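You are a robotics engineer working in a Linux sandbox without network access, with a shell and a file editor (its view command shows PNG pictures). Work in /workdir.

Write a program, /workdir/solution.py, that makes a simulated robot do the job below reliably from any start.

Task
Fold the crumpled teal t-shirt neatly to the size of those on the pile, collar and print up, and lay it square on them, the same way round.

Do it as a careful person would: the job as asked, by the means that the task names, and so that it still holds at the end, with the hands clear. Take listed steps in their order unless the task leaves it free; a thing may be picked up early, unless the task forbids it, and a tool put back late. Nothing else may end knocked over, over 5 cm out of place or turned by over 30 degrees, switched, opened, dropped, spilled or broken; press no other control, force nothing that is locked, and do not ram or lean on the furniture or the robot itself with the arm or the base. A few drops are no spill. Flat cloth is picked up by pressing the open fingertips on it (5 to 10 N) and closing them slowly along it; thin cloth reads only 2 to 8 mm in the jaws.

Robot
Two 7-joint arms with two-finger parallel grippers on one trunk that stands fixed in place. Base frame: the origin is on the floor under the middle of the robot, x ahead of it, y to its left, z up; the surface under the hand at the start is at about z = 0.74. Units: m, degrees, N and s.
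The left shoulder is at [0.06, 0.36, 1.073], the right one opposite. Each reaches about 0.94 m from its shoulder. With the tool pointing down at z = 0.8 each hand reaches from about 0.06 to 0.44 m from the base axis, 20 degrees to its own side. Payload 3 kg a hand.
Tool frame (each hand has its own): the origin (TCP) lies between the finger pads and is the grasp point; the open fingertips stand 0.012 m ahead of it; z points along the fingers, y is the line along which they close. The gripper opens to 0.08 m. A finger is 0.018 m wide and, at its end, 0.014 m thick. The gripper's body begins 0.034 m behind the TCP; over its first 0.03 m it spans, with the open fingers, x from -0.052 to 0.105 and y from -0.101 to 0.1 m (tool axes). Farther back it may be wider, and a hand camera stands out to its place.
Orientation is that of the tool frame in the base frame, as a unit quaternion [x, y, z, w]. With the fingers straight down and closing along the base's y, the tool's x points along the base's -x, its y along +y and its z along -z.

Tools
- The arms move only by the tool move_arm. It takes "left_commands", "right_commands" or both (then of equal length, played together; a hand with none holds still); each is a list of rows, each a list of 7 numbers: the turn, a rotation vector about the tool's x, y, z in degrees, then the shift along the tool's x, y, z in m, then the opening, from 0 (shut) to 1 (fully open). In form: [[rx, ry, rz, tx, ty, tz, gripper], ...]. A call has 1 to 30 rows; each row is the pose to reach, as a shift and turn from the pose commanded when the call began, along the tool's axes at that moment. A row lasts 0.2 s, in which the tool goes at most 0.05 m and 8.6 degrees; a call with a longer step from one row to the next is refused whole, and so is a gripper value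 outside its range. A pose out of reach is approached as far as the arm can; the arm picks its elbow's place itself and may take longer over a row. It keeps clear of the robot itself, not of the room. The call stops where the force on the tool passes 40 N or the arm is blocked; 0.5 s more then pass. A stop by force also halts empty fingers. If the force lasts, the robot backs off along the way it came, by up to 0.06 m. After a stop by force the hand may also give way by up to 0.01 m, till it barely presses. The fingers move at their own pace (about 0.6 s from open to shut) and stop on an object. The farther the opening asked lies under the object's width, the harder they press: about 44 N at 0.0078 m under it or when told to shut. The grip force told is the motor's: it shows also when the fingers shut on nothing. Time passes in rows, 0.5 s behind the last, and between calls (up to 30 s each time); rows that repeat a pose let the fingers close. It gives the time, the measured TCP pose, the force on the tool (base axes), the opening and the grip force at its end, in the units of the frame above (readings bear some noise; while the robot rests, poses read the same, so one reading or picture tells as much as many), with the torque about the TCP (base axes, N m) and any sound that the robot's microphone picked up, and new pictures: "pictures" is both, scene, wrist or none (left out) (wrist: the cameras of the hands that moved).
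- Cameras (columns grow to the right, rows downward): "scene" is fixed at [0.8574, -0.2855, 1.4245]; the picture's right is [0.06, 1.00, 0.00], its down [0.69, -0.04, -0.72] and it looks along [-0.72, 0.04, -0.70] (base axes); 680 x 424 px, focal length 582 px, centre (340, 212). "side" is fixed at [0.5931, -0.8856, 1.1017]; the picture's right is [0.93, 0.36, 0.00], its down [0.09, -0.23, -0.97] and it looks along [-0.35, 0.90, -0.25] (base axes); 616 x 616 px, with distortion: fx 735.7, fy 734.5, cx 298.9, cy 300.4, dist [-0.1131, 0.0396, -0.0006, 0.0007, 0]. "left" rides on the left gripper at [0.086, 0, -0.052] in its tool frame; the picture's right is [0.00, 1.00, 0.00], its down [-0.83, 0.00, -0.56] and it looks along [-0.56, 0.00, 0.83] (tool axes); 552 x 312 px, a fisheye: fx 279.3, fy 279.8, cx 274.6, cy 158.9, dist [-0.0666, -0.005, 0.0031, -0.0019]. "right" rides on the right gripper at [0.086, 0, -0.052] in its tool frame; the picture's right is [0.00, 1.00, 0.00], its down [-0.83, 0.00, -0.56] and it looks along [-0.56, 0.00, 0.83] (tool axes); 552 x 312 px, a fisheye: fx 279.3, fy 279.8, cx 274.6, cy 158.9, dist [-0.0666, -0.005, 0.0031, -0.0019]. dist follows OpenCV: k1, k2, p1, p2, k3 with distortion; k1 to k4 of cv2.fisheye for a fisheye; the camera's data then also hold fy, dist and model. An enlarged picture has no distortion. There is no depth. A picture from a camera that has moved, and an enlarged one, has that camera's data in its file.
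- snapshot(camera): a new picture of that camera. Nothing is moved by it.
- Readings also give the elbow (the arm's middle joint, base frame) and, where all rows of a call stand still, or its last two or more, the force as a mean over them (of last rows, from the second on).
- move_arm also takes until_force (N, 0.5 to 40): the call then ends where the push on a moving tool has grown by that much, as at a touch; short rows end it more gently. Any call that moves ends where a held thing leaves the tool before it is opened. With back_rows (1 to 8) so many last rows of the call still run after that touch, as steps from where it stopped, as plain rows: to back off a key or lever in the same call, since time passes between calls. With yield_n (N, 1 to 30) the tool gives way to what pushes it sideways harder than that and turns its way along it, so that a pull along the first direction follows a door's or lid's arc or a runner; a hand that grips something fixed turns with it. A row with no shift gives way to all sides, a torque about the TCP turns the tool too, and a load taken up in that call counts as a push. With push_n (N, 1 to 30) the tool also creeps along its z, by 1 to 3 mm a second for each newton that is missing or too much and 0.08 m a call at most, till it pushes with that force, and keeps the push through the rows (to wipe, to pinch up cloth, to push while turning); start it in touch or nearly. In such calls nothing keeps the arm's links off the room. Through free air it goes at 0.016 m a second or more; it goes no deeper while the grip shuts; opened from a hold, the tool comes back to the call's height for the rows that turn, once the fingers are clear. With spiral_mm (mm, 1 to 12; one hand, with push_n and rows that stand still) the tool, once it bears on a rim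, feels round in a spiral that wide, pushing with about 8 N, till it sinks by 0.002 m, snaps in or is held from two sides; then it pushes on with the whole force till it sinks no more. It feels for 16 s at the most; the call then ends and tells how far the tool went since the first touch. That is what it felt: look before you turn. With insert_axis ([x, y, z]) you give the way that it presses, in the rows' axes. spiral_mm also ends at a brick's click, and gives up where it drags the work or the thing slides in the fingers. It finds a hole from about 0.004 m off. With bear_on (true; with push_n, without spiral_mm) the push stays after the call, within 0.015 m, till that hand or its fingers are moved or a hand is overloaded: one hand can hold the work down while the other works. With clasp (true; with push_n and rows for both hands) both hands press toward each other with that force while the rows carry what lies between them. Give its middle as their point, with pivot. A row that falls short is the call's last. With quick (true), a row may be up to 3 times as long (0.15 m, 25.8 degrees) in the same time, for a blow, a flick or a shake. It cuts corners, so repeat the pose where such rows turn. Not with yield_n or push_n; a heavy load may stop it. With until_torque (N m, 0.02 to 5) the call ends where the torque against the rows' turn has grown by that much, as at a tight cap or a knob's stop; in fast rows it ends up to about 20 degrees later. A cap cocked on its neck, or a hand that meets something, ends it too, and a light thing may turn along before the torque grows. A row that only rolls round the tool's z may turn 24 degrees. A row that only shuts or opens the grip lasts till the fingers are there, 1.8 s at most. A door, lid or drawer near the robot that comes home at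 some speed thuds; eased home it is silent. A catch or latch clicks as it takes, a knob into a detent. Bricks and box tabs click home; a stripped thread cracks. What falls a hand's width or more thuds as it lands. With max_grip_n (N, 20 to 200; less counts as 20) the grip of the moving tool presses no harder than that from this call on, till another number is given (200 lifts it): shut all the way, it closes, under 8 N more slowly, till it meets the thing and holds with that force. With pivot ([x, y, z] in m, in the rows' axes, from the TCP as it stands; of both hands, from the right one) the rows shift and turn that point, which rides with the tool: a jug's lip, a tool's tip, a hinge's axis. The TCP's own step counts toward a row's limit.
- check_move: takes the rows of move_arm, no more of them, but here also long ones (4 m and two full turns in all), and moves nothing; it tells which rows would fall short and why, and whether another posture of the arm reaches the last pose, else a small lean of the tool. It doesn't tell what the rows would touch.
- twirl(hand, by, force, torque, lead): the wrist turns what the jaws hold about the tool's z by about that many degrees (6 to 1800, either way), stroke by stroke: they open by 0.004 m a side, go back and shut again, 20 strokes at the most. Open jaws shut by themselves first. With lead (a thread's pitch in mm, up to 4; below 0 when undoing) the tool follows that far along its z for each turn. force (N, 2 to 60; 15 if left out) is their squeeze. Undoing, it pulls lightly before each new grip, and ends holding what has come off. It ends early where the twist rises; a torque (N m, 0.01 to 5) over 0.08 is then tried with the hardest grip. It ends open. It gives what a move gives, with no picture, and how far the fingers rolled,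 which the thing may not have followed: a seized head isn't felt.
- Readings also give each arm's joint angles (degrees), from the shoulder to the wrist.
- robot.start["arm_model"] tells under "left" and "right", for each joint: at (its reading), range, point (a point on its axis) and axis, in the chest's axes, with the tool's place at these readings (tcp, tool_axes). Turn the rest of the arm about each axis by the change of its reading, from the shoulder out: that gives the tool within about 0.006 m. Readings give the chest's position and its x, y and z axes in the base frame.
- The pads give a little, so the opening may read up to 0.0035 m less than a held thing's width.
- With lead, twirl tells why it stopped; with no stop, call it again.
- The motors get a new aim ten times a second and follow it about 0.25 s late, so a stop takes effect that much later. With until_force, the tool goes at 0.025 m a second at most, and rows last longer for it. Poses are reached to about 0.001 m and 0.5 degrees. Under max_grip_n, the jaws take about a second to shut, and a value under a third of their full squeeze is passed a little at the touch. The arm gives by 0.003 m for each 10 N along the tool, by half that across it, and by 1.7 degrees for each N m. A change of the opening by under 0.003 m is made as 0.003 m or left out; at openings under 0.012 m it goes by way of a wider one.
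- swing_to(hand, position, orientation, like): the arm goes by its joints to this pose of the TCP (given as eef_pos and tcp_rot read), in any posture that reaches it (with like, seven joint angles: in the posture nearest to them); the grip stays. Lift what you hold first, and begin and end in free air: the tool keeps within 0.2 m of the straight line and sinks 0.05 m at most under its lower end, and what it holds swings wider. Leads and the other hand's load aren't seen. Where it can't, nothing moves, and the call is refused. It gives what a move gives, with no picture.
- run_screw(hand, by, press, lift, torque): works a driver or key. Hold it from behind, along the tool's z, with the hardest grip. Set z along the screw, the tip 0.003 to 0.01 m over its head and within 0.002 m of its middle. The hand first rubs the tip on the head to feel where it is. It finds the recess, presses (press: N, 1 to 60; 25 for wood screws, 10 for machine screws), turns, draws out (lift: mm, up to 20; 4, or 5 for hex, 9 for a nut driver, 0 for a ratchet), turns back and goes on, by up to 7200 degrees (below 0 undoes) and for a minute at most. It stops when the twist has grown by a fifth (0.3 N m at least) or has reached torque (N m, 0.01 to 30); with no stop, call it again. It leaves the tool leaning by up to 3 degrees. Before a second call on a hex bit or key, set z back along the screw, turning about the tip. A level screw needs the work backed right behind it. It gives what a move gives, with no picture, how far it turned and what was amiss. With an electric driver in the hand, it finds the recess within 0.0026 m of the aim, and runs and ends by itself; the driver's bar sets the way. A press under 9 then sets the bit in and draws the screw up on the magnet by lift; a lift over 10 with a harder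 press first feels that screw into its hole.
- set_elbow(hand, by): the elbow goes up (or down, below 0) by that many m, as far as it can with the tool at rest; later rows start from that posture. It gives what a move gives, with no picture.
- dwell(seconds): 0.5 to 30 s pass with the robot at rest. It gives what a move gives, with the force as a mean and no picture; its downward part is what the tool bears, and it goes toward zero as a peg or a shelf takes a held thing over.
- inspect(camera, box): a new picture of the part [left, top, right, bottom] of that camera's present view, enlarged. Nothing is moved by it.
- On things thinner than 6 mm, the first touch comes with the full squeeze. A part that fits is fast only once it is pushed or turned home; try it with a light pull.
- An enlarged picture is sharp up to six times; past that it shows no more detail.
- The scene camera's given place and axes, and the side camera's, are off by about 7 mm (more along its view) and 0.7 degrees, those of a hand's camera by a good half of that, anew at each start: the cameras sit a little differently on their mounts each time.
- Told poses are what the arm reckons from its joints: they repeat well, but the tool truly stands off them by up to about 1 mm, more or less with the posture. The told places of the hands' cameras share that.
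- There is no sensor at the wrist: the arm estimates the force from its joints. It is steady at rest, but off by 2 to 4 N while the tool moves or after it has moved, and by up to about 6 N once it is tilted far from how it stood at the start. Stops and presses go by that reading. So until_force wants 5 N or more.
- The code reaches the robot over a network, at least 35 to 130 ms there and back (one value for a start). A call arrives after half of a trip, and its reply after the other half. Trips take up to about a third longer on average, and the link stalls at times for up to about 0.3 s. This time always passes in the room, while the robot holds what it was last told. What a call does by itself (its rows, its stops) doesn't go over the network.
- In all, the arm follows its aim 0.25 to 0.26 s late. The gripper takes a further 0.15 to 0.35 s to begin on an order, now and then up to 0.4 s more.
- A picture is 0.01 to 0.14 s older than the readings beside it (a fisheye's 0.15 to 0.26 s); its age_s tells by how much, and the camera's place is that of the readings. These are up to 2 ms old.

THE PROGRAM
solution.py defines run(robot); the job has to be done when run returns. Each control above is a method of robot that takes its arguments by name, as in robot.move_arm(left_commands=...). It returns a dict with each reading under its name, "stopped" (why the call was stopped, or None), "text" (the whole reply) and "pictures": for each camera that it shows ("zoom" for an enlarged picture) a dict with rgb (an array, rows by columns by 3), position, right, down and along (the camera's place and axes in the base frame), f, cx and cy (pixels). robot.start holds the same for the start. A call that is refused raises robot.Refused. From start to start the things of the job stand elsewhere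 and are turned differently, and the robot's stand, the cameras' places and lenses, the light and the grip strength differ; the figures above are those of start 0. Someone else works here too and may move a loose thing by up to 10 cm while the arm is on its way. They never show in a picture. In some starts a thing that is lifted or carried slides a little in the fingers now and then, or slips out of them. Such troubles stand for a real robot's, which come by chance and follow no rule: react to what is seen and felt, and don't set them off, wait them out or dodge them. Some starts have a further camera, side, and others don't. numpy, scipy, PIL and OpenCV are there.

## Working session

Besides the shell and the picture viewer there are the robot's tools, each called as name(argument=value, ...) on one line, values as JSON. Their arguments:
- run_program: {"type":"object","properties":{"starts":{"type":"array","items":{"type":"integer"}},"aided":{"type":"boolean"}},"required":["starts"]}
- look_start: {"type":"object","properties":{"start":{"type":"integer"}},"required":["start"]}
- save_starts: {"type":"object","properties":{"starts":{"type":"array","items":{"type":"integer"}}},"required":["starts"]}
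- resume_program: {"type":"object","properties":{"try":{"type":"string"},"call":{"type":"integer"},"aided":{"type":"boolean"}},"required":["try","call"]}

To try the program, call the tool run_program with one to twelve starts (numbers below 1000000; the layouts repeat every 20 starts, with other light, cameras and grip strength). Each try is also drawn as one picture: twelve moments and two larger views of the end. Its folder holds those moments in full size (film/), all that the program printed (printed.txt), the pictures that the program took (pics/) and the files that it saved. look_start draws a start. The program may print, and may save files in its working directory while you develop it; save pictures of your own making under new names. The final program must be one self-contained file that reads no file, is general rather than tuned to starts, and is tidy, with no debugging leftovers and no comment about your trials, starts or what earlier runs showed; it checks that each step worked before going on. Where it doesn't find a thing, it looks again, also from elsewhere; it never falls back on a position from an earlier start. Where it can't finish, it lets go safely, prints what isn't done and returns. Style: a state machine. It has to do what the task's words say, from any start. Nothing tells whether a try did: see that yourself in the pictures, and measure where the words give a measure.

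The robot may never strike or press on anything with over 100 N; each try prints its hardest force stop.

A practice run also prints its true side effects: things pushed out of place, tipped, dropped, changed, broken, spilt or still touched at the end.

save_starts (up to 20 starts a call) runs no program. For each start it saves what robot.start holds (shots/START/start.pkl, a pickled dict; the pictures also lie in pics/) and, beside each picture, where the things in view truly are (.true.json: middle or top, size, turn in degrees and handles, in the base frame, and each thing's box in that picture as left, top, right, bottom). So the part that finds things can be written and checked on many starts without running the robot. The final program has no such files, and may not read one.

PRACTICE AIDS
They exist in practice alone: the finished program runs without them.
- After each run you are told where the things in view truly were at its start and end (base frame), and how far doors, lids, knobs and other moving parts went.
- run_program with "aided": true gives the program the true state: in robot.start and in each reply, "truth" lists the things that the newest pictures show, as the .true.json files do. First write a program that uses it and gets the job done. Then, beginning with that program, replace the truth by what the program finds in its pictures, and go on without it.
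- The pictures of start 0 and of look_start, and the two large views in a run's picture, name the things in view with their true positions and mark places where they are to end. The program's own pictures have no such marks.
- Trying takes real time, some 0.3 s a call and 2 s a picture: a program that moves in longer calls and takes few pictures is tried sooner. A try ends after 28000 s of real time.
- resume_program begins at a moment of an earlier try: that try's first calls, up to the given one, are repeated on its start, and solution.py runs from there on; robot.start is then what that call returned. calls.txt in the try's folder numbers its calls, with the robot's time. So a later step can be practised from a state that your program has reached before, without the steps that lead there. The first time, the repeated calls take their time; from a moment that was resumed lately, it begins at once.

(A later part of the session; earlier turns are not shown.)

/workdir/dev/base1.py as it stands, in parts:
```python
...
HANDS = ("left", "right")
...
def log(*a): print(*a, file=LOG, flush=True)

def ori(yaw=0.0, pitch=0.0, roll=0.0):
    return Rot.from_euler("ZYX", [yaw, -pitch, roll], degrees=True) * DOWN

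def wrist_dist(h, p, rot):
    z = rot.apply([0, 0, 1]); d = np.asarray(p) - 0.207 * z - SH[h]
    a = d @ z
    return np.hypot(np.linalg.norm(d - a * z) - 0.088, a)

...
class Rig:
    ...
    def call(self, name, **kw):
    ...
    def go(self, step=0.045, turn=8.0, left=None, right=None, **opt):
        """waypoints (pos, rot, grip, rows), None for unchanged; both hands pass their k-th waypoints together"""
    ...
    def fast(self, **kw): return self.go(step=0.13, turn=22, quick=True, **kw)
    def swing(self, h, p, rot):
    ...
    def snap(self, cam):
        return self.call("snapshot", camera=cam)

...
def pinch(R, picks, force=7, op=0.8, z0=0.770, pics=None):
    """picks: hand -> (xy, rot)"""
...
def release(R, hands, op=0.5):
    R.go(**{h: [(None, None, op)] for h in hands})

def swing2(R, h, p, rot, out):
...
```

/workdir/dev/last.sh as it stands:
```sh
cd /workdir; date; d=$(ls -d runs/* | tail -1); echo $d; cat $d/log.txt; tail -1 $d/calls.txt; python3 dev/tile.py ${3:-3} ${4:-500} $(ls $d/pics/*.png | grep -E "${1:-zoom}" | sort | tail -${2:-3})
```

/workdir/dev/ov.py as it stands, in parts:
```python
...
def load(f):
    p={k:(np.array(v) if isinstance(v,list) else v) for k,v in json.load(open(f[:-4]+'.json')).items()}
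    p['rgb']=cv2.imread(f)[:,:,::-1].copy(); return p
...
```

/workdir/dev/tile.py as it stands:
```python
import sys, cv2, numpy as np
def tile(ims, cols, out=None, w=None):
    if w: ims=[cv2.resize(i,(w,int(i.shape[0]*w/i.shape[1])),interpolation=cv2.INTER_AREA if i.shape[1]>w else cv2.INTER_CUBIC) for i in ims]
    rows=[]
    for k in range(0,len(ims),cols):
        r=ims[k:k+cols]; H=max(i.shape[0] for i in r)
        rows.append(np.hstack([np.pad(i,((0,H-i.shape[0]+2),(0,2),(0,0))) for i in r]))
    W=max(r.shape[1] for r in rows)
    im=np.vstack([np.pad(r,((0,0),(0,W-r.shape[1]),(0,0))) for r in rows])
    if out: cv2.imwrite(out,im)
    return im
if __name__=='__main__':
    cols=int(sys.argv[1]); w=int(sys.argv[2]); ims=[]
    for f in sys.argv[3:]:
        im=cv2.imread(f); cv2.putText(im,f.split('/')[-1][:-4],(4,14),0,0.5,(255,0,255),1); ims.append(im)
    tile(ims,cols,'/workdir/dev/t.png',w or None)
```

```bash
cd /workdir; sh dev/last.sh "zoom|right|side" 6 3 450
```

```text
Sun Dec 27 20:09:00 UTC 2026
runs/017_start0
[1] swing_to 2s t=271.9  r:[0.522, -0.28, 0.92] F[-1, 0, -1] w79.5
   joints [2.9, 0.8, 4.3, 143.3, 23.9, 36.6, -102.0] [0.146, -0.349, 1.388]
[2] swing_to 2s t=274.1  l:[0.522, -0.076, 0.92] F[1, -3, 0] w79.9
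   joints [43.2, 22.0, -1.3, 114.8, 18.7, 35.5, -62.5] [0.2041, 0.228, 1.3352]
[3] move_arm 1s t=275.6  l:[0.522, -0.115, 0.8] F[1, -3, 1] w48.1 r:[0.522, -0.24, 0.8] F[0, 0, 0] w47.7
[4] move_arm 4s t=276.8  l:[0.522, -0.116, 0.771] F[-1, -4, 2] w48.1 r:[0.522, -0.24, 0.77] F[0, 1, 1] w47.7
[5] move_arm 5s t=277.8  l:[0.523, -0.116, 0.762] F[0, -2, 9] w48.1 r:[0.523, -0.24, 0.761] F[-2, 0, 12] w47.4
[6] snapshot 1s t=277.8 
     [[0.737, -0.207, 0.744], [0.74, -0.144, 0.742], [0.602, -0.174, 0.75], [0.631, -0.191, 0.757]] [0.727, -0.173, 0.742] 0.25 0.782
[7] snapshot 1s t=277.8 
     [[0.737, -0.207, 0.744], [0.74, -0.144, 0.742], [0.602, -0.174, 0.75], [0.631, -0.191, 0.757]] [0.727, -0.173, 0.742] 0.25 0.782
[8] move_arm 11s t=279.5  l:[0.522, -0.116, 0.762] F[-1, -4, 7] w2.2 r:[0.524, -0.24, 0.762] F[1, 0, 11] w4.1
     [[0.721, -0.208, 0.744], [0.723, -0.145, 0.742], [0.588, -0.174, 0.75], [0.616, -0.191, 0.757]] [0.711, -0.174, 0.742] 0.24 0.78
[9] move_arm 16s t=282.5  l:[0.381, -0.112, 0.99] F[0, -5, 3] w1.9 r:[0.38, -0.242, 0.99] F[0, 1, -1] w4.1
     [[0.381, -0.23, 0.77], [0.412, -0.085, 0.764], [0.383, -0.16, 0.83], [0.364, -0.209, 0.851]] [0.343, -0.18, 0.77] 0.12 0.99
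[10] snapshot 1s t=282.5 
     [[0.389, -0.231, 0.769], [0.417, -0.084, 0.765], [0.388, -0.16, 0.829], [0.368, -0.209, 0.85]] [0.351, -0.18, 0.769] 0.12 0.99
[11] move_arm 23s t=286.8  l:[0.66, -0.113, 0.772] F[0, -3, -1] w1.9 r:[0.66, -0.242, 0.772] F[-1, 2, 0] w4.1
     [[0.484, -0.24, 0.745], [0.48, -0.092, 0.742], [0.517, -0.143, 0.745], [0.554, -0.206, 0.765]] [0.462, -0.184, 0.742] 0.3 0.774
[12] move_arm 6s t=288.2  l:[0.66, -0.114, 0.773] F[0, -1, 0] w40.0 r:[0.66, -0.241, 0.771] F[0, 2, -1] w40.0
[13] move_arm 3s t=289.1  l:[0.67, -0.102, 0.852] F[2, -4, 0] w40.0 r:[0.67, -0.252, 0.852] F[0, 0, 0] w40.0
[14] move_arm 1s t=290.8  l:[0.419, 0.151, 0.999] F[1, -4, 0] w40.0
[15] swing_to 2s t=294.3  r:[0.52, -0.2, 1.15] F[2, 0, -3] w40.0
   joints [9.4, 4.5, 6.6, 98.9, 7.3, 103.2, 16.1]
[16] inspect 1s t=294.3 
     [[0.483, -0.241, 0.745], [0.48, -0.092, 0.742], [0.517, -0.143, 0.745], [0.552, -0.206, 0.766]] [0.461, -0.184, 0.742] 0.32 0.775
[17] snapshot 1s t=294.3 
     [[0.483, -0.241, 0.745], [0.48, -0.092, 0.742], [0.517, -0.143, 0.745], [0.552, -0.206, 0.766]] [0.461, -0.184, 0.742] 0.32 0.775
150 294.4 s snapshot
```

View /workdir/dev/t.png

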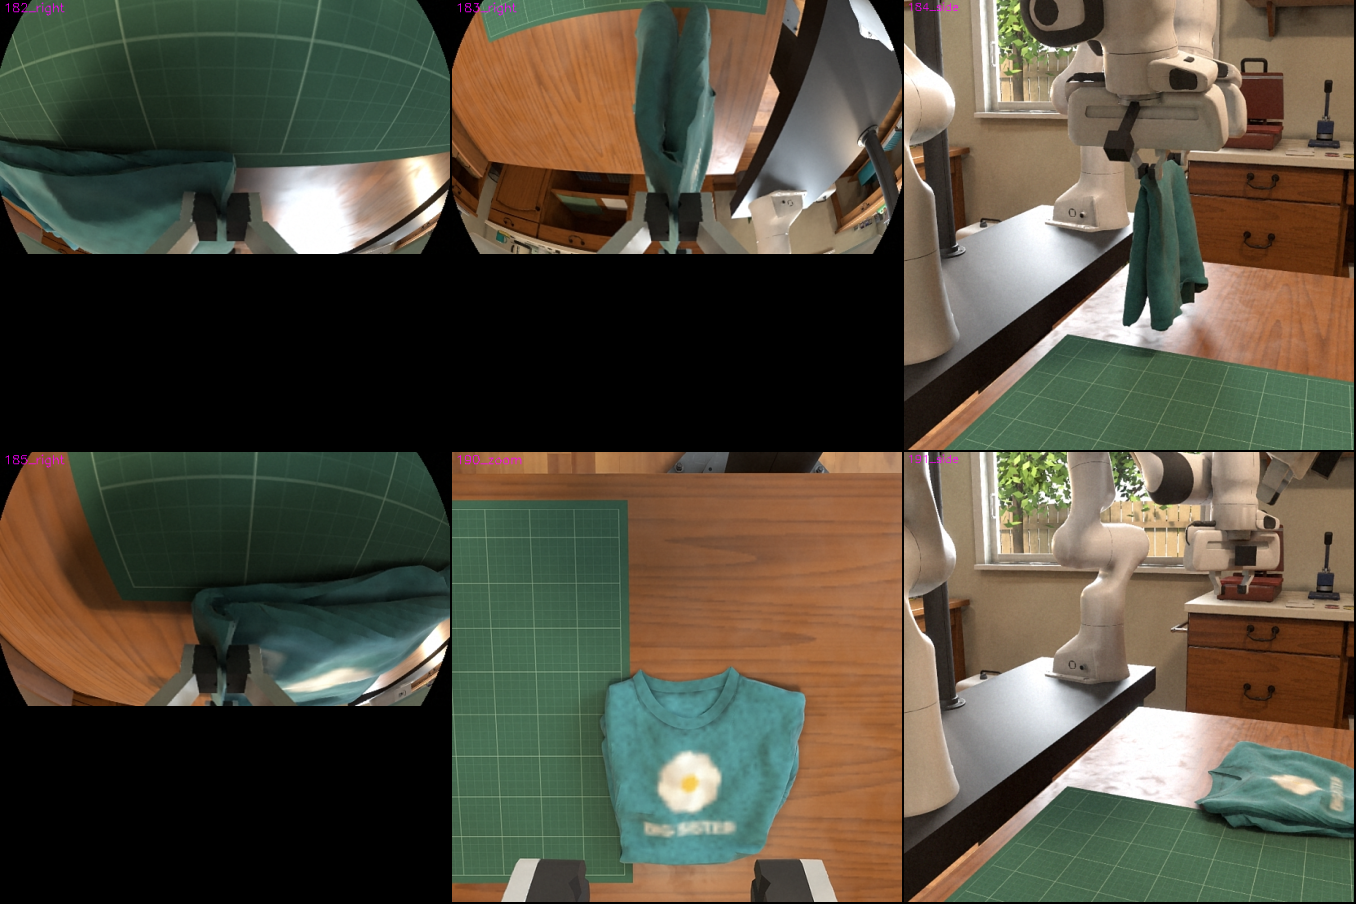

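```bash
cd /workdir; python3 dev/ov.py 0.27,0.80,-0.33,-0.02,0.0006,0.75 runs/011_start0/pics/148_zoom.png; head -8 runs/012_start0/log.txt; python3 -c "
import pickle
s=pickle.load(open('shots/0/start.pkl','rb'));print(s['arm_model'])"
```

```text
[1] swing_to 2s t=244.6  l:[0.332, -0.075, 0.92] F[1, -2, 0] w79.9
   joints [85.6, 5.3, -27.2, 141.5, 24.2, 23.7, -52.5] [0.1051, 0.261, 1.381]
[2] swing_to 3s t=249.9  r:[0.33, -0.283, 0.92] F[0, 0, -1] w79.9
   joints [-25.3, -43.0, 44.8, 173.7, 57.0, 53.7, -119.7] [-0.0718, -0.2341, 1.3444]
[3] move_arm 1s t=251.5  l:[0.332, -0.115, 0.801] F[1, -2, -2] w40.0 r:[0.331, -0.243, 0.8] F[-1, -1, 0] w40.0
[4] move_arm 2s t=252.7  l:[0.331, -0.115, 0.77] F[2, -3, 0] w40.0 r:[0.331, -0.243, 0.77] F[0, 1, 0] w40.0
[5] move_arm 4s t=253.7  l:[0.332, -0.116, 0.758] F[-1, 0, 3] w40.0 r:[0.33, -0.243, 0.758] F[-1, -1, 3] w40.0
[6] move_arm 3s t=254.4  l:[0.332, -0.116, 0.758] F[-1, -1, 6] w40.0 r:[0.331, -0.243, 0.758] F[-1, 0, 5] w40.0
{'left': {'at': [42.12, 10.89, 3.3, 111.24, -0.72, 57.88, 45.77], 'range': [[-164.0, 164.0], [-99.0, 99.0], [-164.0, 164.0], [6.0, 174.0], [-164.0, 164.0], [-33.0, 179.0], [-209.0, 119.0]], 'point': [[0.06, 0.36, 0.0], [0.06, 0.36, 0.0], [0.1043, 0.32, 0.3103], [0.1611, 0.2622, 0.2948], [0.4194, -0.0014, 0.1605], [0.4194, -0.0014, 0.1605], [0.4808, -0.0645, 0.0535]], 'axis': [[0.0, 0.0, -1.0], [0.6707, 0.7417, 0.0], [-0.1401, 0.1267, -0.982], [0.7115, 0.7026, -0.0109], [-0.5911, 0.6067, 0.5316], [0.7162, 0.6979, -0.0001], [0.0, 0.0002, 1.0]], 'slides': [False, False, False, False, False, False, False], 'tcp': [0.4808, -0.0645, -0.0465], 'tool_axes': [[-1.0, -0.0005, 0.0], [-0.0005, 1.0, -0.0002], [0.0, -0.0002, -1.0]]}, 'right': {'at': [-13.2, -30.39, -0.7, 147.06, -0.35, 63.35, -13.54], 'range': [[-164.0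, 164.0], [-99.0, 99.0], [-164.0, 164.0], [6.0, 174.0], [-164.0, 164.0], [-33.0, 179.0], [-209.0, 119.0]], 'point': [[0.06, -0.36, 0.0], [0.06, -0.36, 0.0], [-0.0956, -0.3235, 0.2726], [-0.0266, -0.3407, 0.3143], [0.3427, -0.4309, 0.2157], [0.3427, -0.4309, 0.2157], [0.4282, -0.4516, 0.1086]], 'axis': [[0.0, 0.0, 1.0], [0.2284, 0.9736, 0.0], [-0.4925, 0.1156, 0.8626], [0.2387, 0.9711, 0.0062], [0.8684, -0.2106, -0.4489], [0.236, 0.9718, 0.0007], [-0.0002, 0.0008, -1.0]], 'slides': [False, False, False, False, False, False, False], 'tcp': [0.4282, -0.4515, 0.0086], 'tool_axes': [[-1.0, 0.0019, 0.0002], [0.0019, 1.0, 0.0008], [-0.0002, 0.0008, -1.0]]}}Traceback (most recent call last):
  File "/workdir/dev/ov.py", line 24, in <module>
    tile([view(f,*b) for f in sys.argv[2:]],3,'/workdir/dev/t.png')
          ~~~~^^^^^^
  File "/workdir/dev/ov.py", line 10, in view
    p=load(f)
  File "/workdir/dev/ov.py", line 7, in load
    p={k:(np.array(v) if isinstance(v,list) else v) for k,v in json.load(open(f[:-4]+'.json')).items()}
                                                                         ~~~~^^^^^^^^^^^^^^^^
FileNotFoundError: [Errno 2] No such file or directory: 'runs/011_start0/pics/148_zoom.json'
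```

View /workdir/dev/t.png

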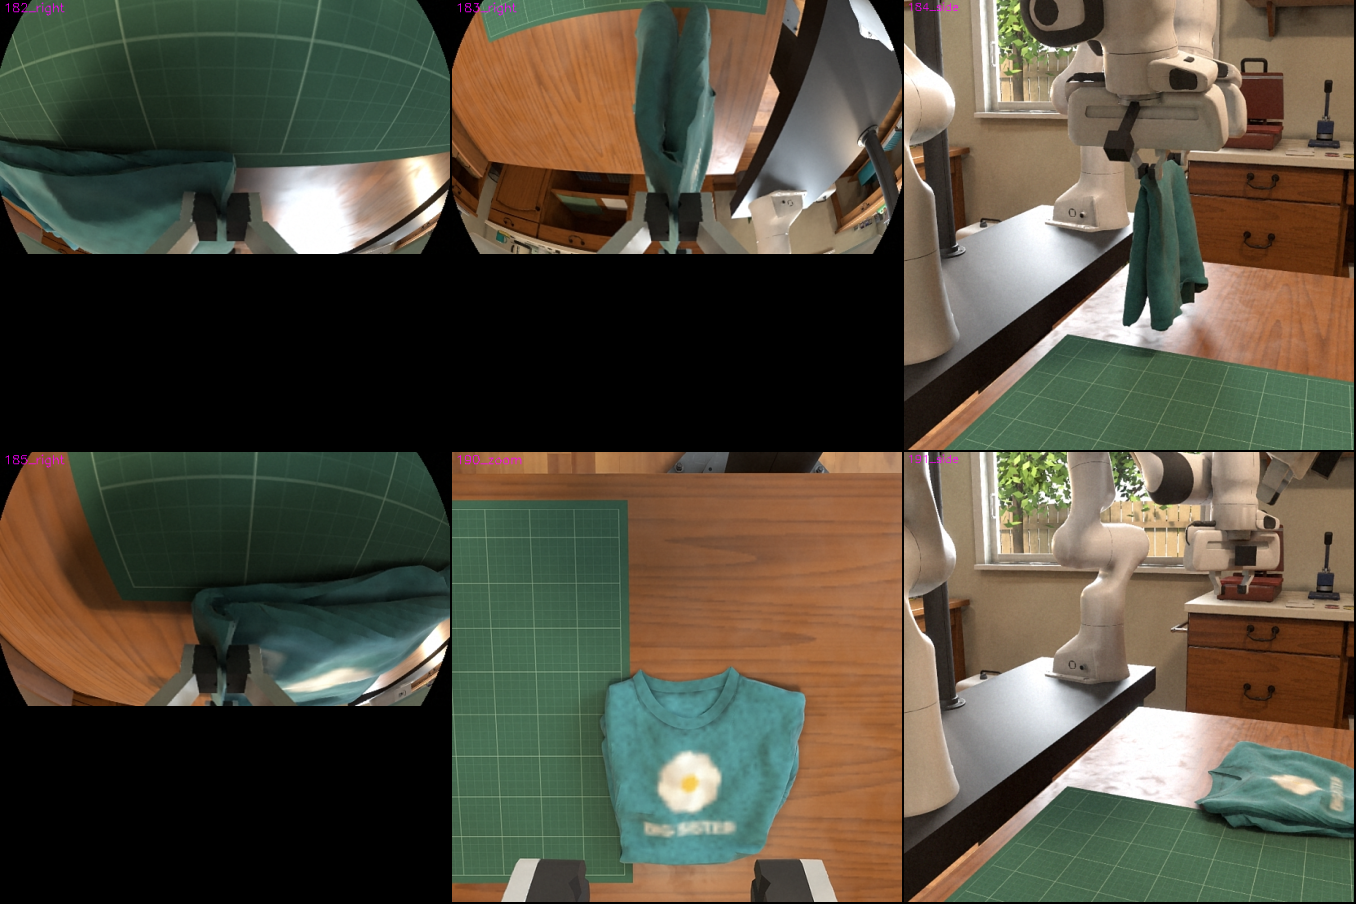

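```bash
cd /workdir; python3 dev/ov.py 0.27,0.80,-0.33,-0.02,0.0006,0.75 $(ls runs/011_start0/pics/*zoom.png | tail -1); cat runs/011_start0/log.txt | cut -c1-200
```

```text
[1] swing_to 2s t=188.3  l:[0.61, 0.022, 0.92] F[2, -1, 0] w79.5
   joints [7.1, 29.5, 27.2, 104.4, -17.1, 50.2, -127.8] [0.2731, 0.295, 1.312]
[2] swing_to 2s t=192.3  r:[0.352, -0.03, 0.92] F[0, -1, -2] w79.9
   joints [46.8, -3.4, 1.7, 148.3, 0.1, 34.9, 48.4] [0.102, -0.312, 1.3931]
[3] move_arm 1s t=193.8  l:[0.609, 0.022, 0.8] F[1, -2, 0] w36.3 r:[0.351, -0.03, 0.8] F[0, -1, 0] w35.9
[4] move_arm 2s t=195.0  l:[0.61, 0.022, 0.77] F[0, -2, 0] w36.3 r:[0.351, -0.03, 0.77] F[-1, -2, 0] w35.9
[5] move_arm 5s t=196.0  l:[0.61, 0.022, 0.757] F[1, -3, 3] w36.3 r:[0.351, -0.03, 0.757] F[-2, -1, 1] w35.9
[6] move_arm 4s t=196.8  l:[0.61, 0.023, 0.756] F[1, -2, 2] w36.3 r:[0.351, -0.03, 0.756] F[-1, -1, 2] w35.9
[7] move_arm 4s t=197.5  l:[0.609, 0.022, 0.755] F[1, -2, 4] w36.3 r:[0.351, -0.03, 0.755] F[-1, -2, 5] w35.9
[8] move_arm 4s t=198.3  l:[0.61, 0.022, 0.755] F[0, -2, 5] w36.3 r:[0.351, -0.03, 0.755] F[-1, -2, 7] w35.9
[9] move_arm 9s t=200.1  l:[0.61, 0.022, 0.755] F[0, -2, 6] w3.0 r:[0.352, -0.03, 0.756] F[0, -2, 9] w2.6
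[10] move_arm 22s t=203.2  l:[0.61, -0.185, 0.768] F[1, -3, 0] w3.0 r:[0.351, -0.134, 0.769] F[-1, -2, -1] w2.6
     [[0.319, -0.326, 0.75], [0.336, -0.133, 0.757], [0.633, -0.17, 0.752], [0.641, -0.371, 0.741]] [0.745, -0.171, 0.742] 0.71 0.774
[11] move_arm 6s t=204.4  l:[0.61, -0.185, 0.768] F[1, -3, 0] w27.8 r:[0.351, -0.135, 0.769] F[-1, -2, -1] w27.4
[12] move_arm 8s t=207.9  l:[0.556, -0.098, 0.957] F[2, -2, 1] w42.9 r:[0.396, -0.152, 1.022] F[0, 0, -1] w42.5
   ! right hand out of reach, approached as far as the arm can: row 4 (row 4: the arm would meet the other arm; short by 0.01 m and 1.0 degrees)
   off left 0.294 [-12.4, 70.8, 85.1, 90.7, -70.7, 85.1, -64.5]
   off right 0.363 [33.9, -19.4, -3.5, 145.8, 2.9, 60.1, 29.0]
[13] inspect 1s t=207.9 
     [[0.319, -0.326, 0.75], [0.336, -0.138, 0.763], [0.624, -0.17, 0.752], [0.641, -0.371, 0.741]] [0.745, -0.171, 0.742] 0.72 0.774
[14] swing_to 3s t=213.0  r:[0.625, -0.357, 0.92] F[-1, -2, -1] w42.5
   joints [-51.8, 24.0, 53.5, 122.6, -27.2, 45.7, -151.1] [0.2191, -0.4551, 1.3421]
[15] swing_to 3s t=216.9  l:[0.352, -0.332, 0.92] F[1, -1, 2] w42.9
   joints [67.4, 45.9, -0.4, 71.9, 0.3, 62.0, 67.0] [0.1701, 0.098, 1.2341]
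[16] move_arm 1s t=218.7  l:[0.352, -0.332, 0.8] F[1, -3, 0] w35.9 r:[0.624, -0.356, 0.799] F[-1, 0, 0] w35.5
[17] move_arm 2s t=219.9  l:[0.351, -0.332, 0.771] F[1, -1, 1] w35.9 r:[0.625, -0.357, 0.77] F[-1, 0, 0] w35.5
[18] move_arm 4s t=220.9  l:[0.352, -0.332, 0.757] F[1, -1, 2] w35.9 r:[0.624, -0.356, 0.756] F[0, -3, 0] w35.5
[19] move_arm 3s t=221.7  l:[0.352, -0.332, 0.756] F[1, -3, 2] w35.9 r:[0.625, -0.357, 0.755] F[0, -1, 2] w35.5
[20] move_arm 4s t=222.4  l:[0.352, -0.332, 0.755] F[2, -3, 3] w35.9 r:[0.625, -0.356, 0.755] F[-1, -2, 6] w35.5
[21] move_arm 4s t=223.3  l:[0.352, -0.332, 0.754] F[1, -3, 7] w35.9 r:[0.625, -0.356, 0.755] F[-1, -2, 5] w35.5
[22] move_arm 10s t=225.1  l:[0.352, -0.332, 0.755] F[2, -3, 9] w1.9 r:[0.625, -0.357, 0.755] F[0, -2, 7] w4.1
[23] move_arm 16s t=228.0  l:[0.352, -0.212, 0.769] F[2, -3, 2] w1.9 r:[0.625, -0.187, 0.768] F[0, -3, -1] w4.1
     [[0.321, -0.219, 0.765], [0.332, -0.15, 0.762], [0.618, -0.177, 0.747], [0.651, -0.2, 0.752]] [0.742, -0.177, 0.743] 0.49 0.776
[24] move_arm 5s t=229.2  l:[0.352, -0.212, 0.768] F[2, -3, 3] w27.8 r:[0.625, -0.187, 0.768] F[0, -3, -2] w28.1
[25] move_arm 7s t=232.3  l:[0.42, 0.12, 1.101] F[1, -2, 0] w79.9 r:[0.522, -0.199, 1.36] F[0, -2, -1] w79.9
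[26] inspect 1s t=232.3 
     [[0.32, -0.196, 0.761], [0.332, -0.15, 0.763], [0.617, -0.179, 0.749], [0.651, -0.205, 0.756]] [0.742, -0.177, 0.743] 0.5 0.782
```

View /workdir/dev/t.png

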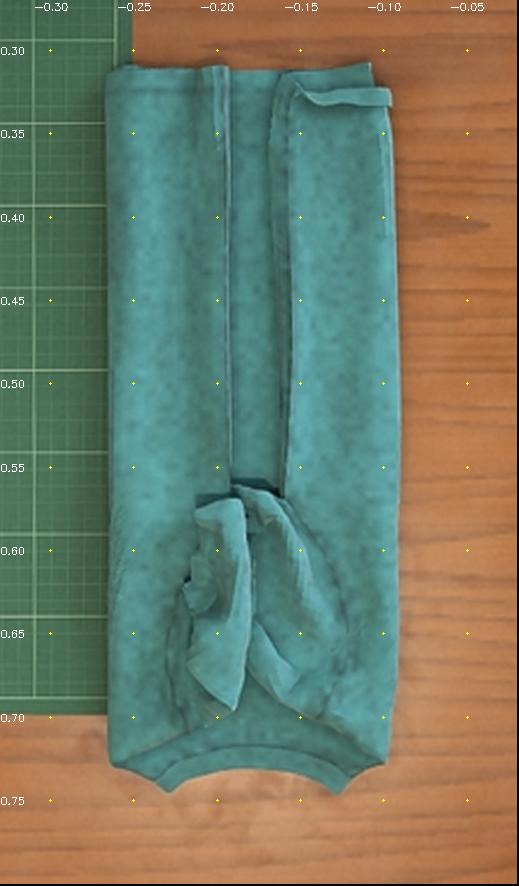

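```bash
cd /workdir; cat > dev/e4.py <<'E'
def ry(a): return Rot.from_euler("y", a, degrees=True)
def run(robot):
    R = Rig(robot)
    a, b = np.array([0.726, -0.112]), np.array([0.728, -0.25])
    oa, ob = ry(-5) * ori(-90, 17), ori(90, 12)
    log(wrist_dist("left", [*a, 0.755], oa))
    swing2(R, "left", [a[0], a[1] + 0.02, 0.90], oa, 0)
    swing2(R, "right", [b[0], b[1] - 0.04, 0.92], ob, 0)
    if not pinch(R, {"left": (a, oa), "right": (b, ob)}, op=0.55, pics="wrist"): return
    def both(*w, **k): return R.go(left=[([x, a[1], z], ry(t) * ori(-90, 14)) for x, z, t in w], right=[([x, b[1], z], ry(t) * ob) for x, z, t in w], **k)
    both((0.73, 0.85, -5), (0.71, 0.94, -5), pictures="both")
    R.snap("side")
    both((0.62, 0.92, -10), (0.53, 0.86, -20), step=0.03)
    R.snap("side")
    both((0.46, 0.81, -25), (0.435, 0.785, -25), step=0.03, pictures="both")
    R.snap("side")
    release(R, HANDS, 0.35)
    both((0.405, 0.79, -25), (0.38, 0.86, -10))
    R.fast(left=[([0.42, 0.15, 1.0], ori(-45))])
    R.swing("right", [0.50, -0.2, 1.15], ori(0, -28))
    R.call("inspect", camera="right", box=[156, 10, 396, 250])
    R.snap("side")
E
cat dev/base1.py dev/e4.py > solution.py
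```

```text
(no output)
```

resume_program(try="runs/011_start0", call=116, aided=true)

```text
start 0: the program ran to its end; ended at 279 s after 21 calls; force stops 0; side effects: none; picture: runs/018_start0/film.png
truly, at the start (base frame, m): teal t-shirt middle [0.447, -0.359, 0.772], its own corners (two of the hem, then the upper outer ends) [[0.526, -0.354, 0.741], [0.454, -0.363, 0.741], [0.398, -0.261, 0.741], [0.502, -0.436, 0.741]], the middle of its top edge [0.363, -0.337, 0.745], 20% lying open; washing tub middle [0.595, -0.02, 0.775], turned 17.0 degrees
truly, at the end (base frame, m): teal t-shirt middle [0.515, -0.18, 0.755], its own corners (two of the hem, then the upper outer ends) [[0.413, -0.194, 0.758], [0.42, -0.159, 0.756], [0.53, -0.174, 0.751], [0.525, -0.265, 0.761]], the middle of its top edge [0.408, -0.172, 0.755], 26% lying open
```

```bash
cd /workdir; sh dev/last.sh "zoom|right|side" 9 3 450
```

```text
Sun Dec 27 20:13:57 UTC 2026
runs/018_start0
0.6967691374493844
[1] swing_to 2s t=245.3  l:[0.726, -0.093, 0.9] F[0, -3, 0] w79.9
   joints [24.1, 52.7, 12.4, 68.5, 2.9, 46.6, -61.8] [0.3271, 0.2209, 1.2011]
[2] swing_to 2s t=249.7  r:[0.728, -0.29, 0.92] F[0, -1, 0] w79.9
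   joints [-9.7, 31.3, 15.2, 99.2, 5.3, 49.6, -90.1] [0.2921, -0.3781, 1.302]
[3] move_arm 1s t=250.7  l:[0.726, -0.113, 0.804] F[2, -3, 1] w44.0 r:[0.728, -0.249, 0.803] F[-1, 1, 0] w44.0
[4] move_arm 2s t=251.9  l:[0.726, -0.112, 0.771] F[0, -3, 1] w44.0 r:[0.728, -0.25, 0.77] F[-1, 0, 0] w44.0
[5] move_arm 4s t=252.9  l:[0.726, -0.112, 0.761] F[1, -2, 7] w44.0 r:[0.728, -0.25, 0.758] F[-1, 1, 2] w44.0
[6] move_arm 3s t=253.7  l:[0.726, -0.112, 0.761] F[1, -2, 6] w43.7 r:[0.728, -0.25, 0.758] F[-1, 1, 5] w44.0
[7] snapshot 1s t=253.7 
     [[0.32, -0.196, 0.761], [0.327, -0.158, 0.76], [0.617, -0.175, 0.751], [0.645, -0.192, 0.759]] [0.742, -0.176, 0.742] 0.5 0.78
[8] snapshot 1s t=253.7 
     [[0.32, -0.196, 0.761], [0.327, -0.158, 0.76], [0.617, -0.175, 0.751], [0.645, -0.192, 0.759]] [0.742, -0.176, 0.742] 0.5 0.78
[9] move_arm 9s t=255.6  l:[0.726, -0.112, 0.76] F[-1, -2, 6] w2.2 r:[0.728, -0.249, 0.758] F[-2, 1, 7] w3.3
     [[0.34, -0.191, 0.761], [0.347, -0.157, 0.76], [0.636, -0.175, 0.752], [0.666, -0.192, 0.759]] [0.747, -0.184, 0.742] 0.48 0.779
[10] move_arm 10s t=257.6  l:[0.709, -0.111, 0.94] F[0, -2, 2] w2.2 r:[0.71, -0.25, 0.94] F[-1, 0, 1] w3.3
     [[0.422, -0.192, 0.762], [0.429, -0.158, 0.76], [0.673, -0.174, 0.837], [0.677, -0.208, 0.864]] [0.73, -0.185, 0.928] 0.36 0.945
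[11] snapshot 1s t=257.6 
     [[0.422, -0.192, 0.762], [0.429, -0.158, 0.76], [0.674, -0.174, 0.836], [0.678, -0.208, 0.864]] [0.73, -0.185, 0.928] 0.36 0.945
[12] move_arm 12s t=260.6  l:[0.53, -0.11, 0.86] F[2, -2, 1] w2.2 r:[0.53, -0.25, 0.86] F[-1, 1, 1] w3.3
[13] snapshot 1s t=260.6 
     [[0.422, -0.194, 0.762], [0.429, -0.157, 0.76], [0.567, -0.176, 0.762], [0.548, -0.264, 0.76]] [0.552, -0.185, 0.855] 0.26 0.871
[14] move_arm 24s t=265.3  l:[0.434, -0.111, 0.786] F[2, -1, 0] w2.2 r:[0.435, -0.25, 0.785] F[-1, 0, 0] w3.3
     [[0.414, -0.193, 0.761], [0.422, -0.158, 0.762], [0.529, -0.174, 0.752], [0.524, -0.265, 0.761]] [0.453, -0.184, 0.789] 0.24 0.81
[15] snapshot 1s t=265.3 
     [[0.414, -0.194, 0.761], [0.422, -0.158, 0.762], [0.529, -0.174, 0.752], [0.524, -0.265, 0.761]] [0.453, -0.184, 0.789] 0.24 0.81
[16] move_arm 21s t=271.0  l:[0.435, -0.111, 0.785] F[0, -3, 2] w28.1 r:[0.435, -0.25, 0.785] F[-1, 0, 0] w28.5
[17] move_arm 10s t=273.4  l:[0.38, -0.111, 0.86] F[2, -3, 0] w28.1 r:[0.38, -0.25, 0.861] F[0, 0, 0] w28.5
[18] move_arm 1s t=274.6  l:[0.42, 0.151, 0.999] F[0, -1, 1] w28.1
[19] swing_to 2s t=278.9  r:[0.5, -0.2, 1.149] F[0, -2, -2] w28.5
   joints [11.7, 1.5, 4.8, 102.8, 7.5, 102.8, 16.5]
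[20] inspect 1s t=278.9 
     [[0.413, -0.194, 0.758], [0.42, -0.159, 0.756], [0.53, -0.174, 0.751], [0.525, -0.265, 0.761]] [0.408, -0.172, 0.755] 0.26 0.784
[21] snapshot 1s t=278.9 
     [[0.413, -0.194, 0.758], [0.42, -0.159, 0.756], [0.53, -0.174, 0.751], [0.525, -0.265, 0.761]] [0.408, -0.172, 0.755] 0.26 0.784
137 279.0 s snapshot
```

View /workdir/dev/t.png

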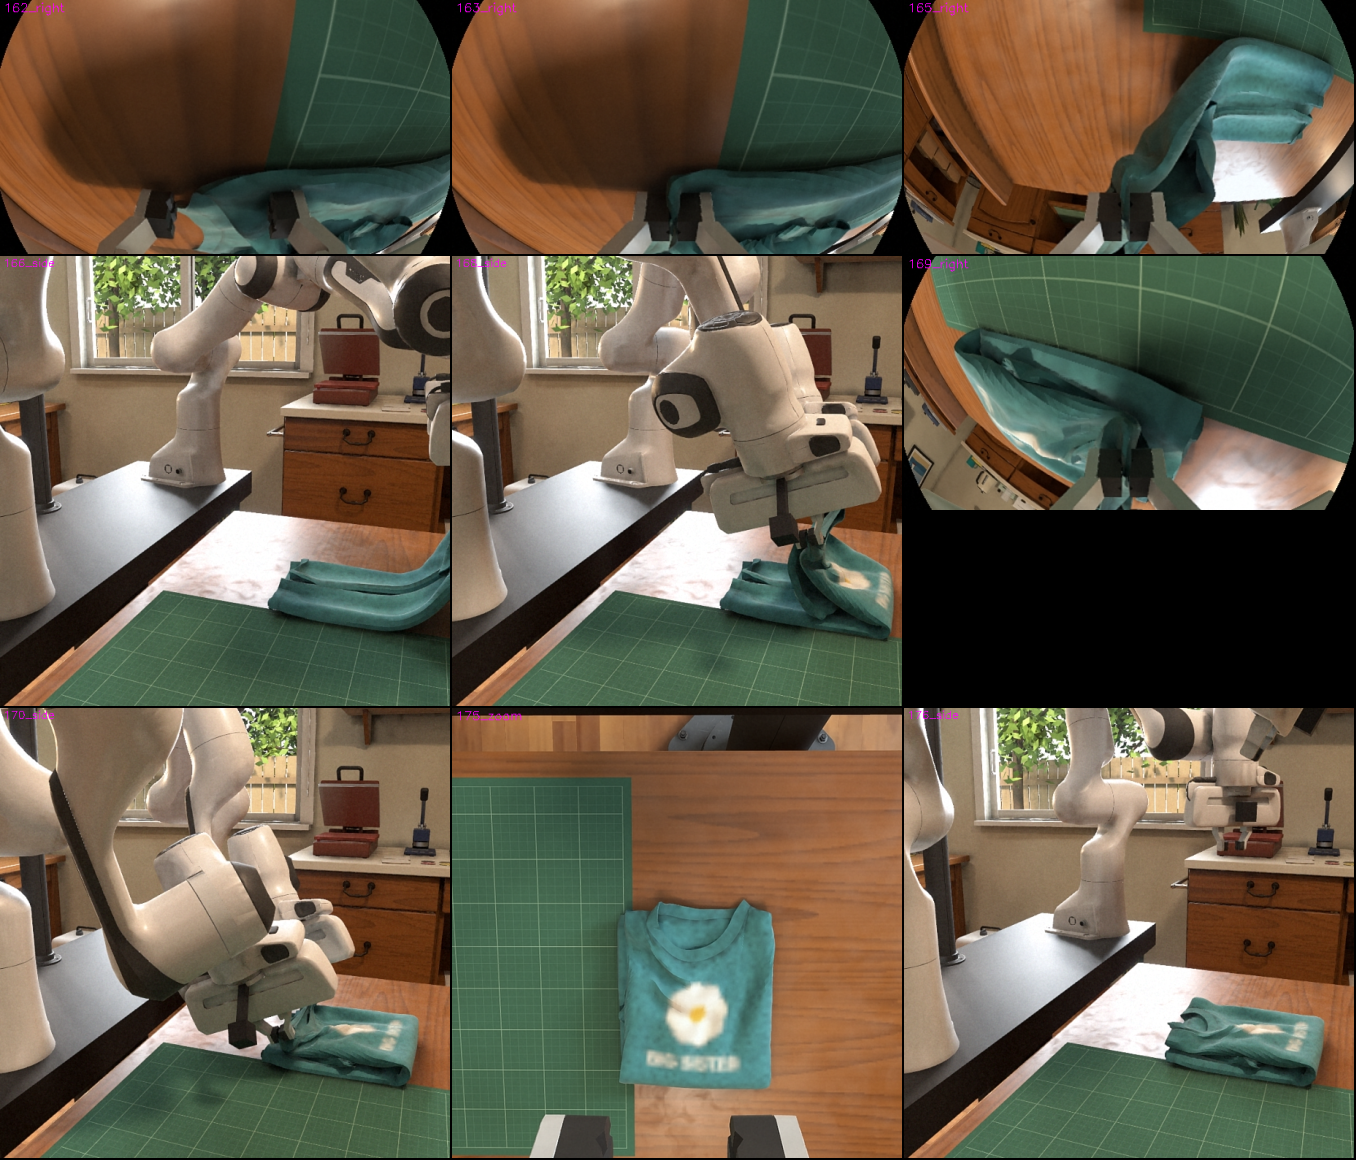

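```bash
cd /workdir; cat > dev/e4.py <<'E'
def peek(R):
    R.fast(right=[([R.pos["right"][0], R.pos["right"][1], 0.92],), ([0.47, -0.78, 1.15], ori(0, -28), 1.0)])
    R.call("inspect", camera="right", box=[156, 10, 396, 250])
def run(robot):
    R = Rig(robot)
    b = np.array([0.512, -0.095])
    R.fast(left=[([0.40, 0.30, 1.1],)])
    swing2(R, "right", [*b, 0.92], ori(180, 0, 6), 0)
    if not pinch(R, {"right": (b, ori(180, 0, 6))}, op=0.7, pics="wrist"): return
    p = b.copy(); w = []
    n = 24; L = 0.135; phi = np.radians(72)
    for k in range(n):
        th = np.pi * (k + 0.5) / n
        d = np.pi / 2 - th - phi
        p = p + np.pi / n * L / np.sin(phi) * np.array([np.cos(d), np.sin(d)])
        w.append(([*p, 0.762 + min(k + 1, 4) * 0.004], ori(180 - 180 * (k + 1) / n, 0, 6 + min(k, 10))))
    R.go(right=w, pictures="both")
    R.go(right=[([0.55, -0.44, 0.79], ori(-10, 0, 20)), ([0.50, -0.54, 0.82], ori(0, 0, 20))], step=0.035, pictures="wrist")
    R.go(right=[([0.492, -0.62, 0.865],), ([0.492, -0.72, 0.87],), ([0.492, -0.80, 0.845],), ([0.492, -0.845, 0.822],)], step=0.03, pictures="wrist")
    release(R, ["right"], 0.6)
    peek(R)
E
cat dev/base1.py dev/e4.py > solution.py
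```

```text
(no output)
```

resume_program(try="runs/018_start0", call=137, aided=true)

```text
start 0: the program ran to its end; ended at 304 s after 14 calls; force stops 0; side effects: none; picture: runs/019_start0/film.png
truly, at the start (base frame, m): teal t-shirt middle [0.447, -0.359, 0.772], its own corners (two of the hem, then the upper outer ends) [[0.526, -0.354, 0.741], [0.454, -0.363, 0.741], [0.398, -0.261, 0.741], [0.502, -0.436, 0.741]], the middle of its top edge [0.363, -0.337, 0.745], 20% lying open; washing tub middle [0.595, -0.02, 0.775], turned 17.0 degrees
truly, at the end (base frame, m): teal t-shirt middle [0.492, -0.768, 0.803], its own corners (two of the hem, then the upper outer ends) [[0.594, -0.752, 0.803], [0.583, -0.796, 0.809], [0.479, -0.774, 0.798], [0.482, -0.678, 0.807]], the middle of its top edge [0.596, -0.783, 0.803], 25% lying open; folded t-shirt middle [0.487, -0.783, 0.777], turned -89.0 degrees; folded t-shirt middle [0.497, -0.776, 0.756], turned -91.0 degrees; pile board middle [0.492, -0.775, 0.743], turned -90.0 degrees
```

```bash
cd /workdir; sh dev/last.sh "zoom|right|scene" 7 3 450
```

```text
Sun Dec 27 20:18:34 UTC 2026
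runs/019_start0
[1] move_arm 1s t=280.0  l:[0.4, 0.299, 1.1] F[3, -4, 2] w28.1
[2] swing_to 3s t=284.5  r:[0.512, -0.095, 0.92] F[0, -2, 0] w28.5
   joints [19.4, 10.3, 12.1, 129.3, -10.3, 44.4, -141.0] [0.182, -0.299, 1.3691]
[3] move_arm 1s t=285.5  r:[0.512, -0.096, 0.8] F[0, -2, 0] w56.2
[4] move_arm 2s t=286.6  r:[0.512, -0.095, 0.77] F[-1, -2, -1] w56.2
[5] move_arm 4s t=287.6  r:[0.512, -0.096, 0.758] F[-1, -2, 2] w56.6
[6] move_arm 3s t=288.4  r:[0.513, -0.096, 0.757] F[-1, -2, 4] w56.6
[7] snapshot 1s t=288.4 
     [[0.413, -0.193, 0.758], [0.421, -0.158, 0.756], [0.53, -0.174, 0.751], [0.525, -0.265, 0.761]] [0.408, -0.172, 0.755] 0.26 0.784
[8] move_arm 11s t=290.6  r:[0.513, -0.095, 0.759] F[0, -2, 8] w5.2
     [[0.414, -0.175, 0.756], [0.422, -0.139, 0.756], [0.529, -0.156, 0.751], [0.527, -0.246, 0.761]] [0.409, -0.153, 0.753] 0.24 0.781
[9] move_arm 29s t=295.9  r:[0.601, -0.366, 0.779] F[0, 1, -1] w4.8
     [[0.699, -0.28, 0.755], [0.691, -0.318, 0.756], [0.585, -0.303, 0.75], [0.583, -0.211, 0.761]] [0.702, -0.302, 0.752] 0.25 0.792
[10] move_arm 11s t=297.9  r:[0.501, -0.541, 0.82] F[0, 1, -1] w5.2
     [[0.605, -0.492, 0.755], [0.592, -0.523, 0.765], [0.491, -0.496, 0.754], [0.504, -0.405, 0.76]] [0.605, -0.515, 0.755] 0.22 0.833
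[11] move_arm 19s t=301.3  r:[0.494, -0.846, 0.822] F[0, 0, -1] w5.2
     [[0.593, -0.753, 0.802], [0.583, -0.796, 0.809], [0.479, -0.775, 0.797], [0.482, -0.679, 0.807]] [0.596, -0.783, 0.803] 0.25 0.835
[12] move_arm 6s t=303.0  r:[0.493, -0.846, 0.822] F[-1, 0, 0] w48.1
[13] move_arm 4s t=304.2  r:[0.47, -0.781, 1.15] F[2, 0, -1] w79.9
[14] inspect 1s t=304.2 
     [[0.594, -0.752, 0.803], [0.583, -0.796, 0.809], [0.479, -0.774, 0.798], [0.482, -0.678, 0.807]] [0.596, -0.783, 0.803] 0.25 0.827
151 304.2 s inspect
```

View /workdir/dev/t.png

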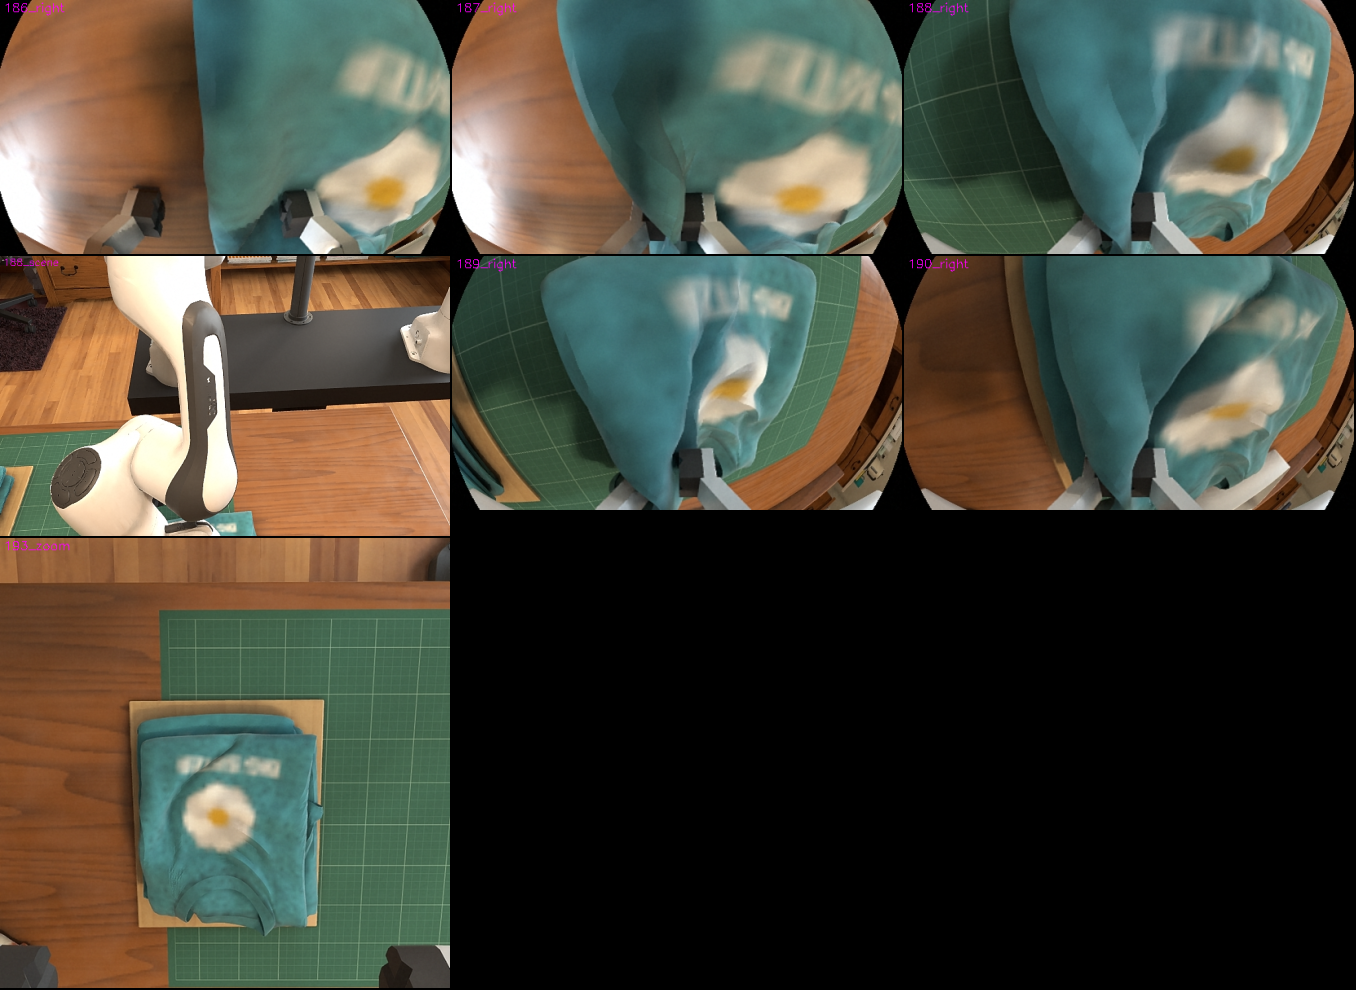

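```bash
cd /workdir; cat > dev/e4.py <<'E'
def cam_pose(x, y, z, yaw):
    o = ori(yaw, -28)
    return np.array([x, y, z]) - o.apply([0.086, 0, -0.052]), o
def run(robot):
    R = Rig(robot)
    R.swing("left", [0.32, 0.42, 1.12], ori(0))
    for x, y, z, yaw in ((0.55, -0.40, 1.38, 0), (0.55, -0.40, 1.38, 180), (0.55, -0.15, 1.38, 0), (0.50, -0.75, 1.22, 0)):
        R.swing("right", *cam_pose(x, y, z, yaw))
        if y == -0.40 and yaw == 0: R.snap("right")
        R.call("inspect", camera="right", box=[96, 5, 456, 305])
E
cat dev/base1.py dev/e4.py > solution.py
```

```text
(no output)
```

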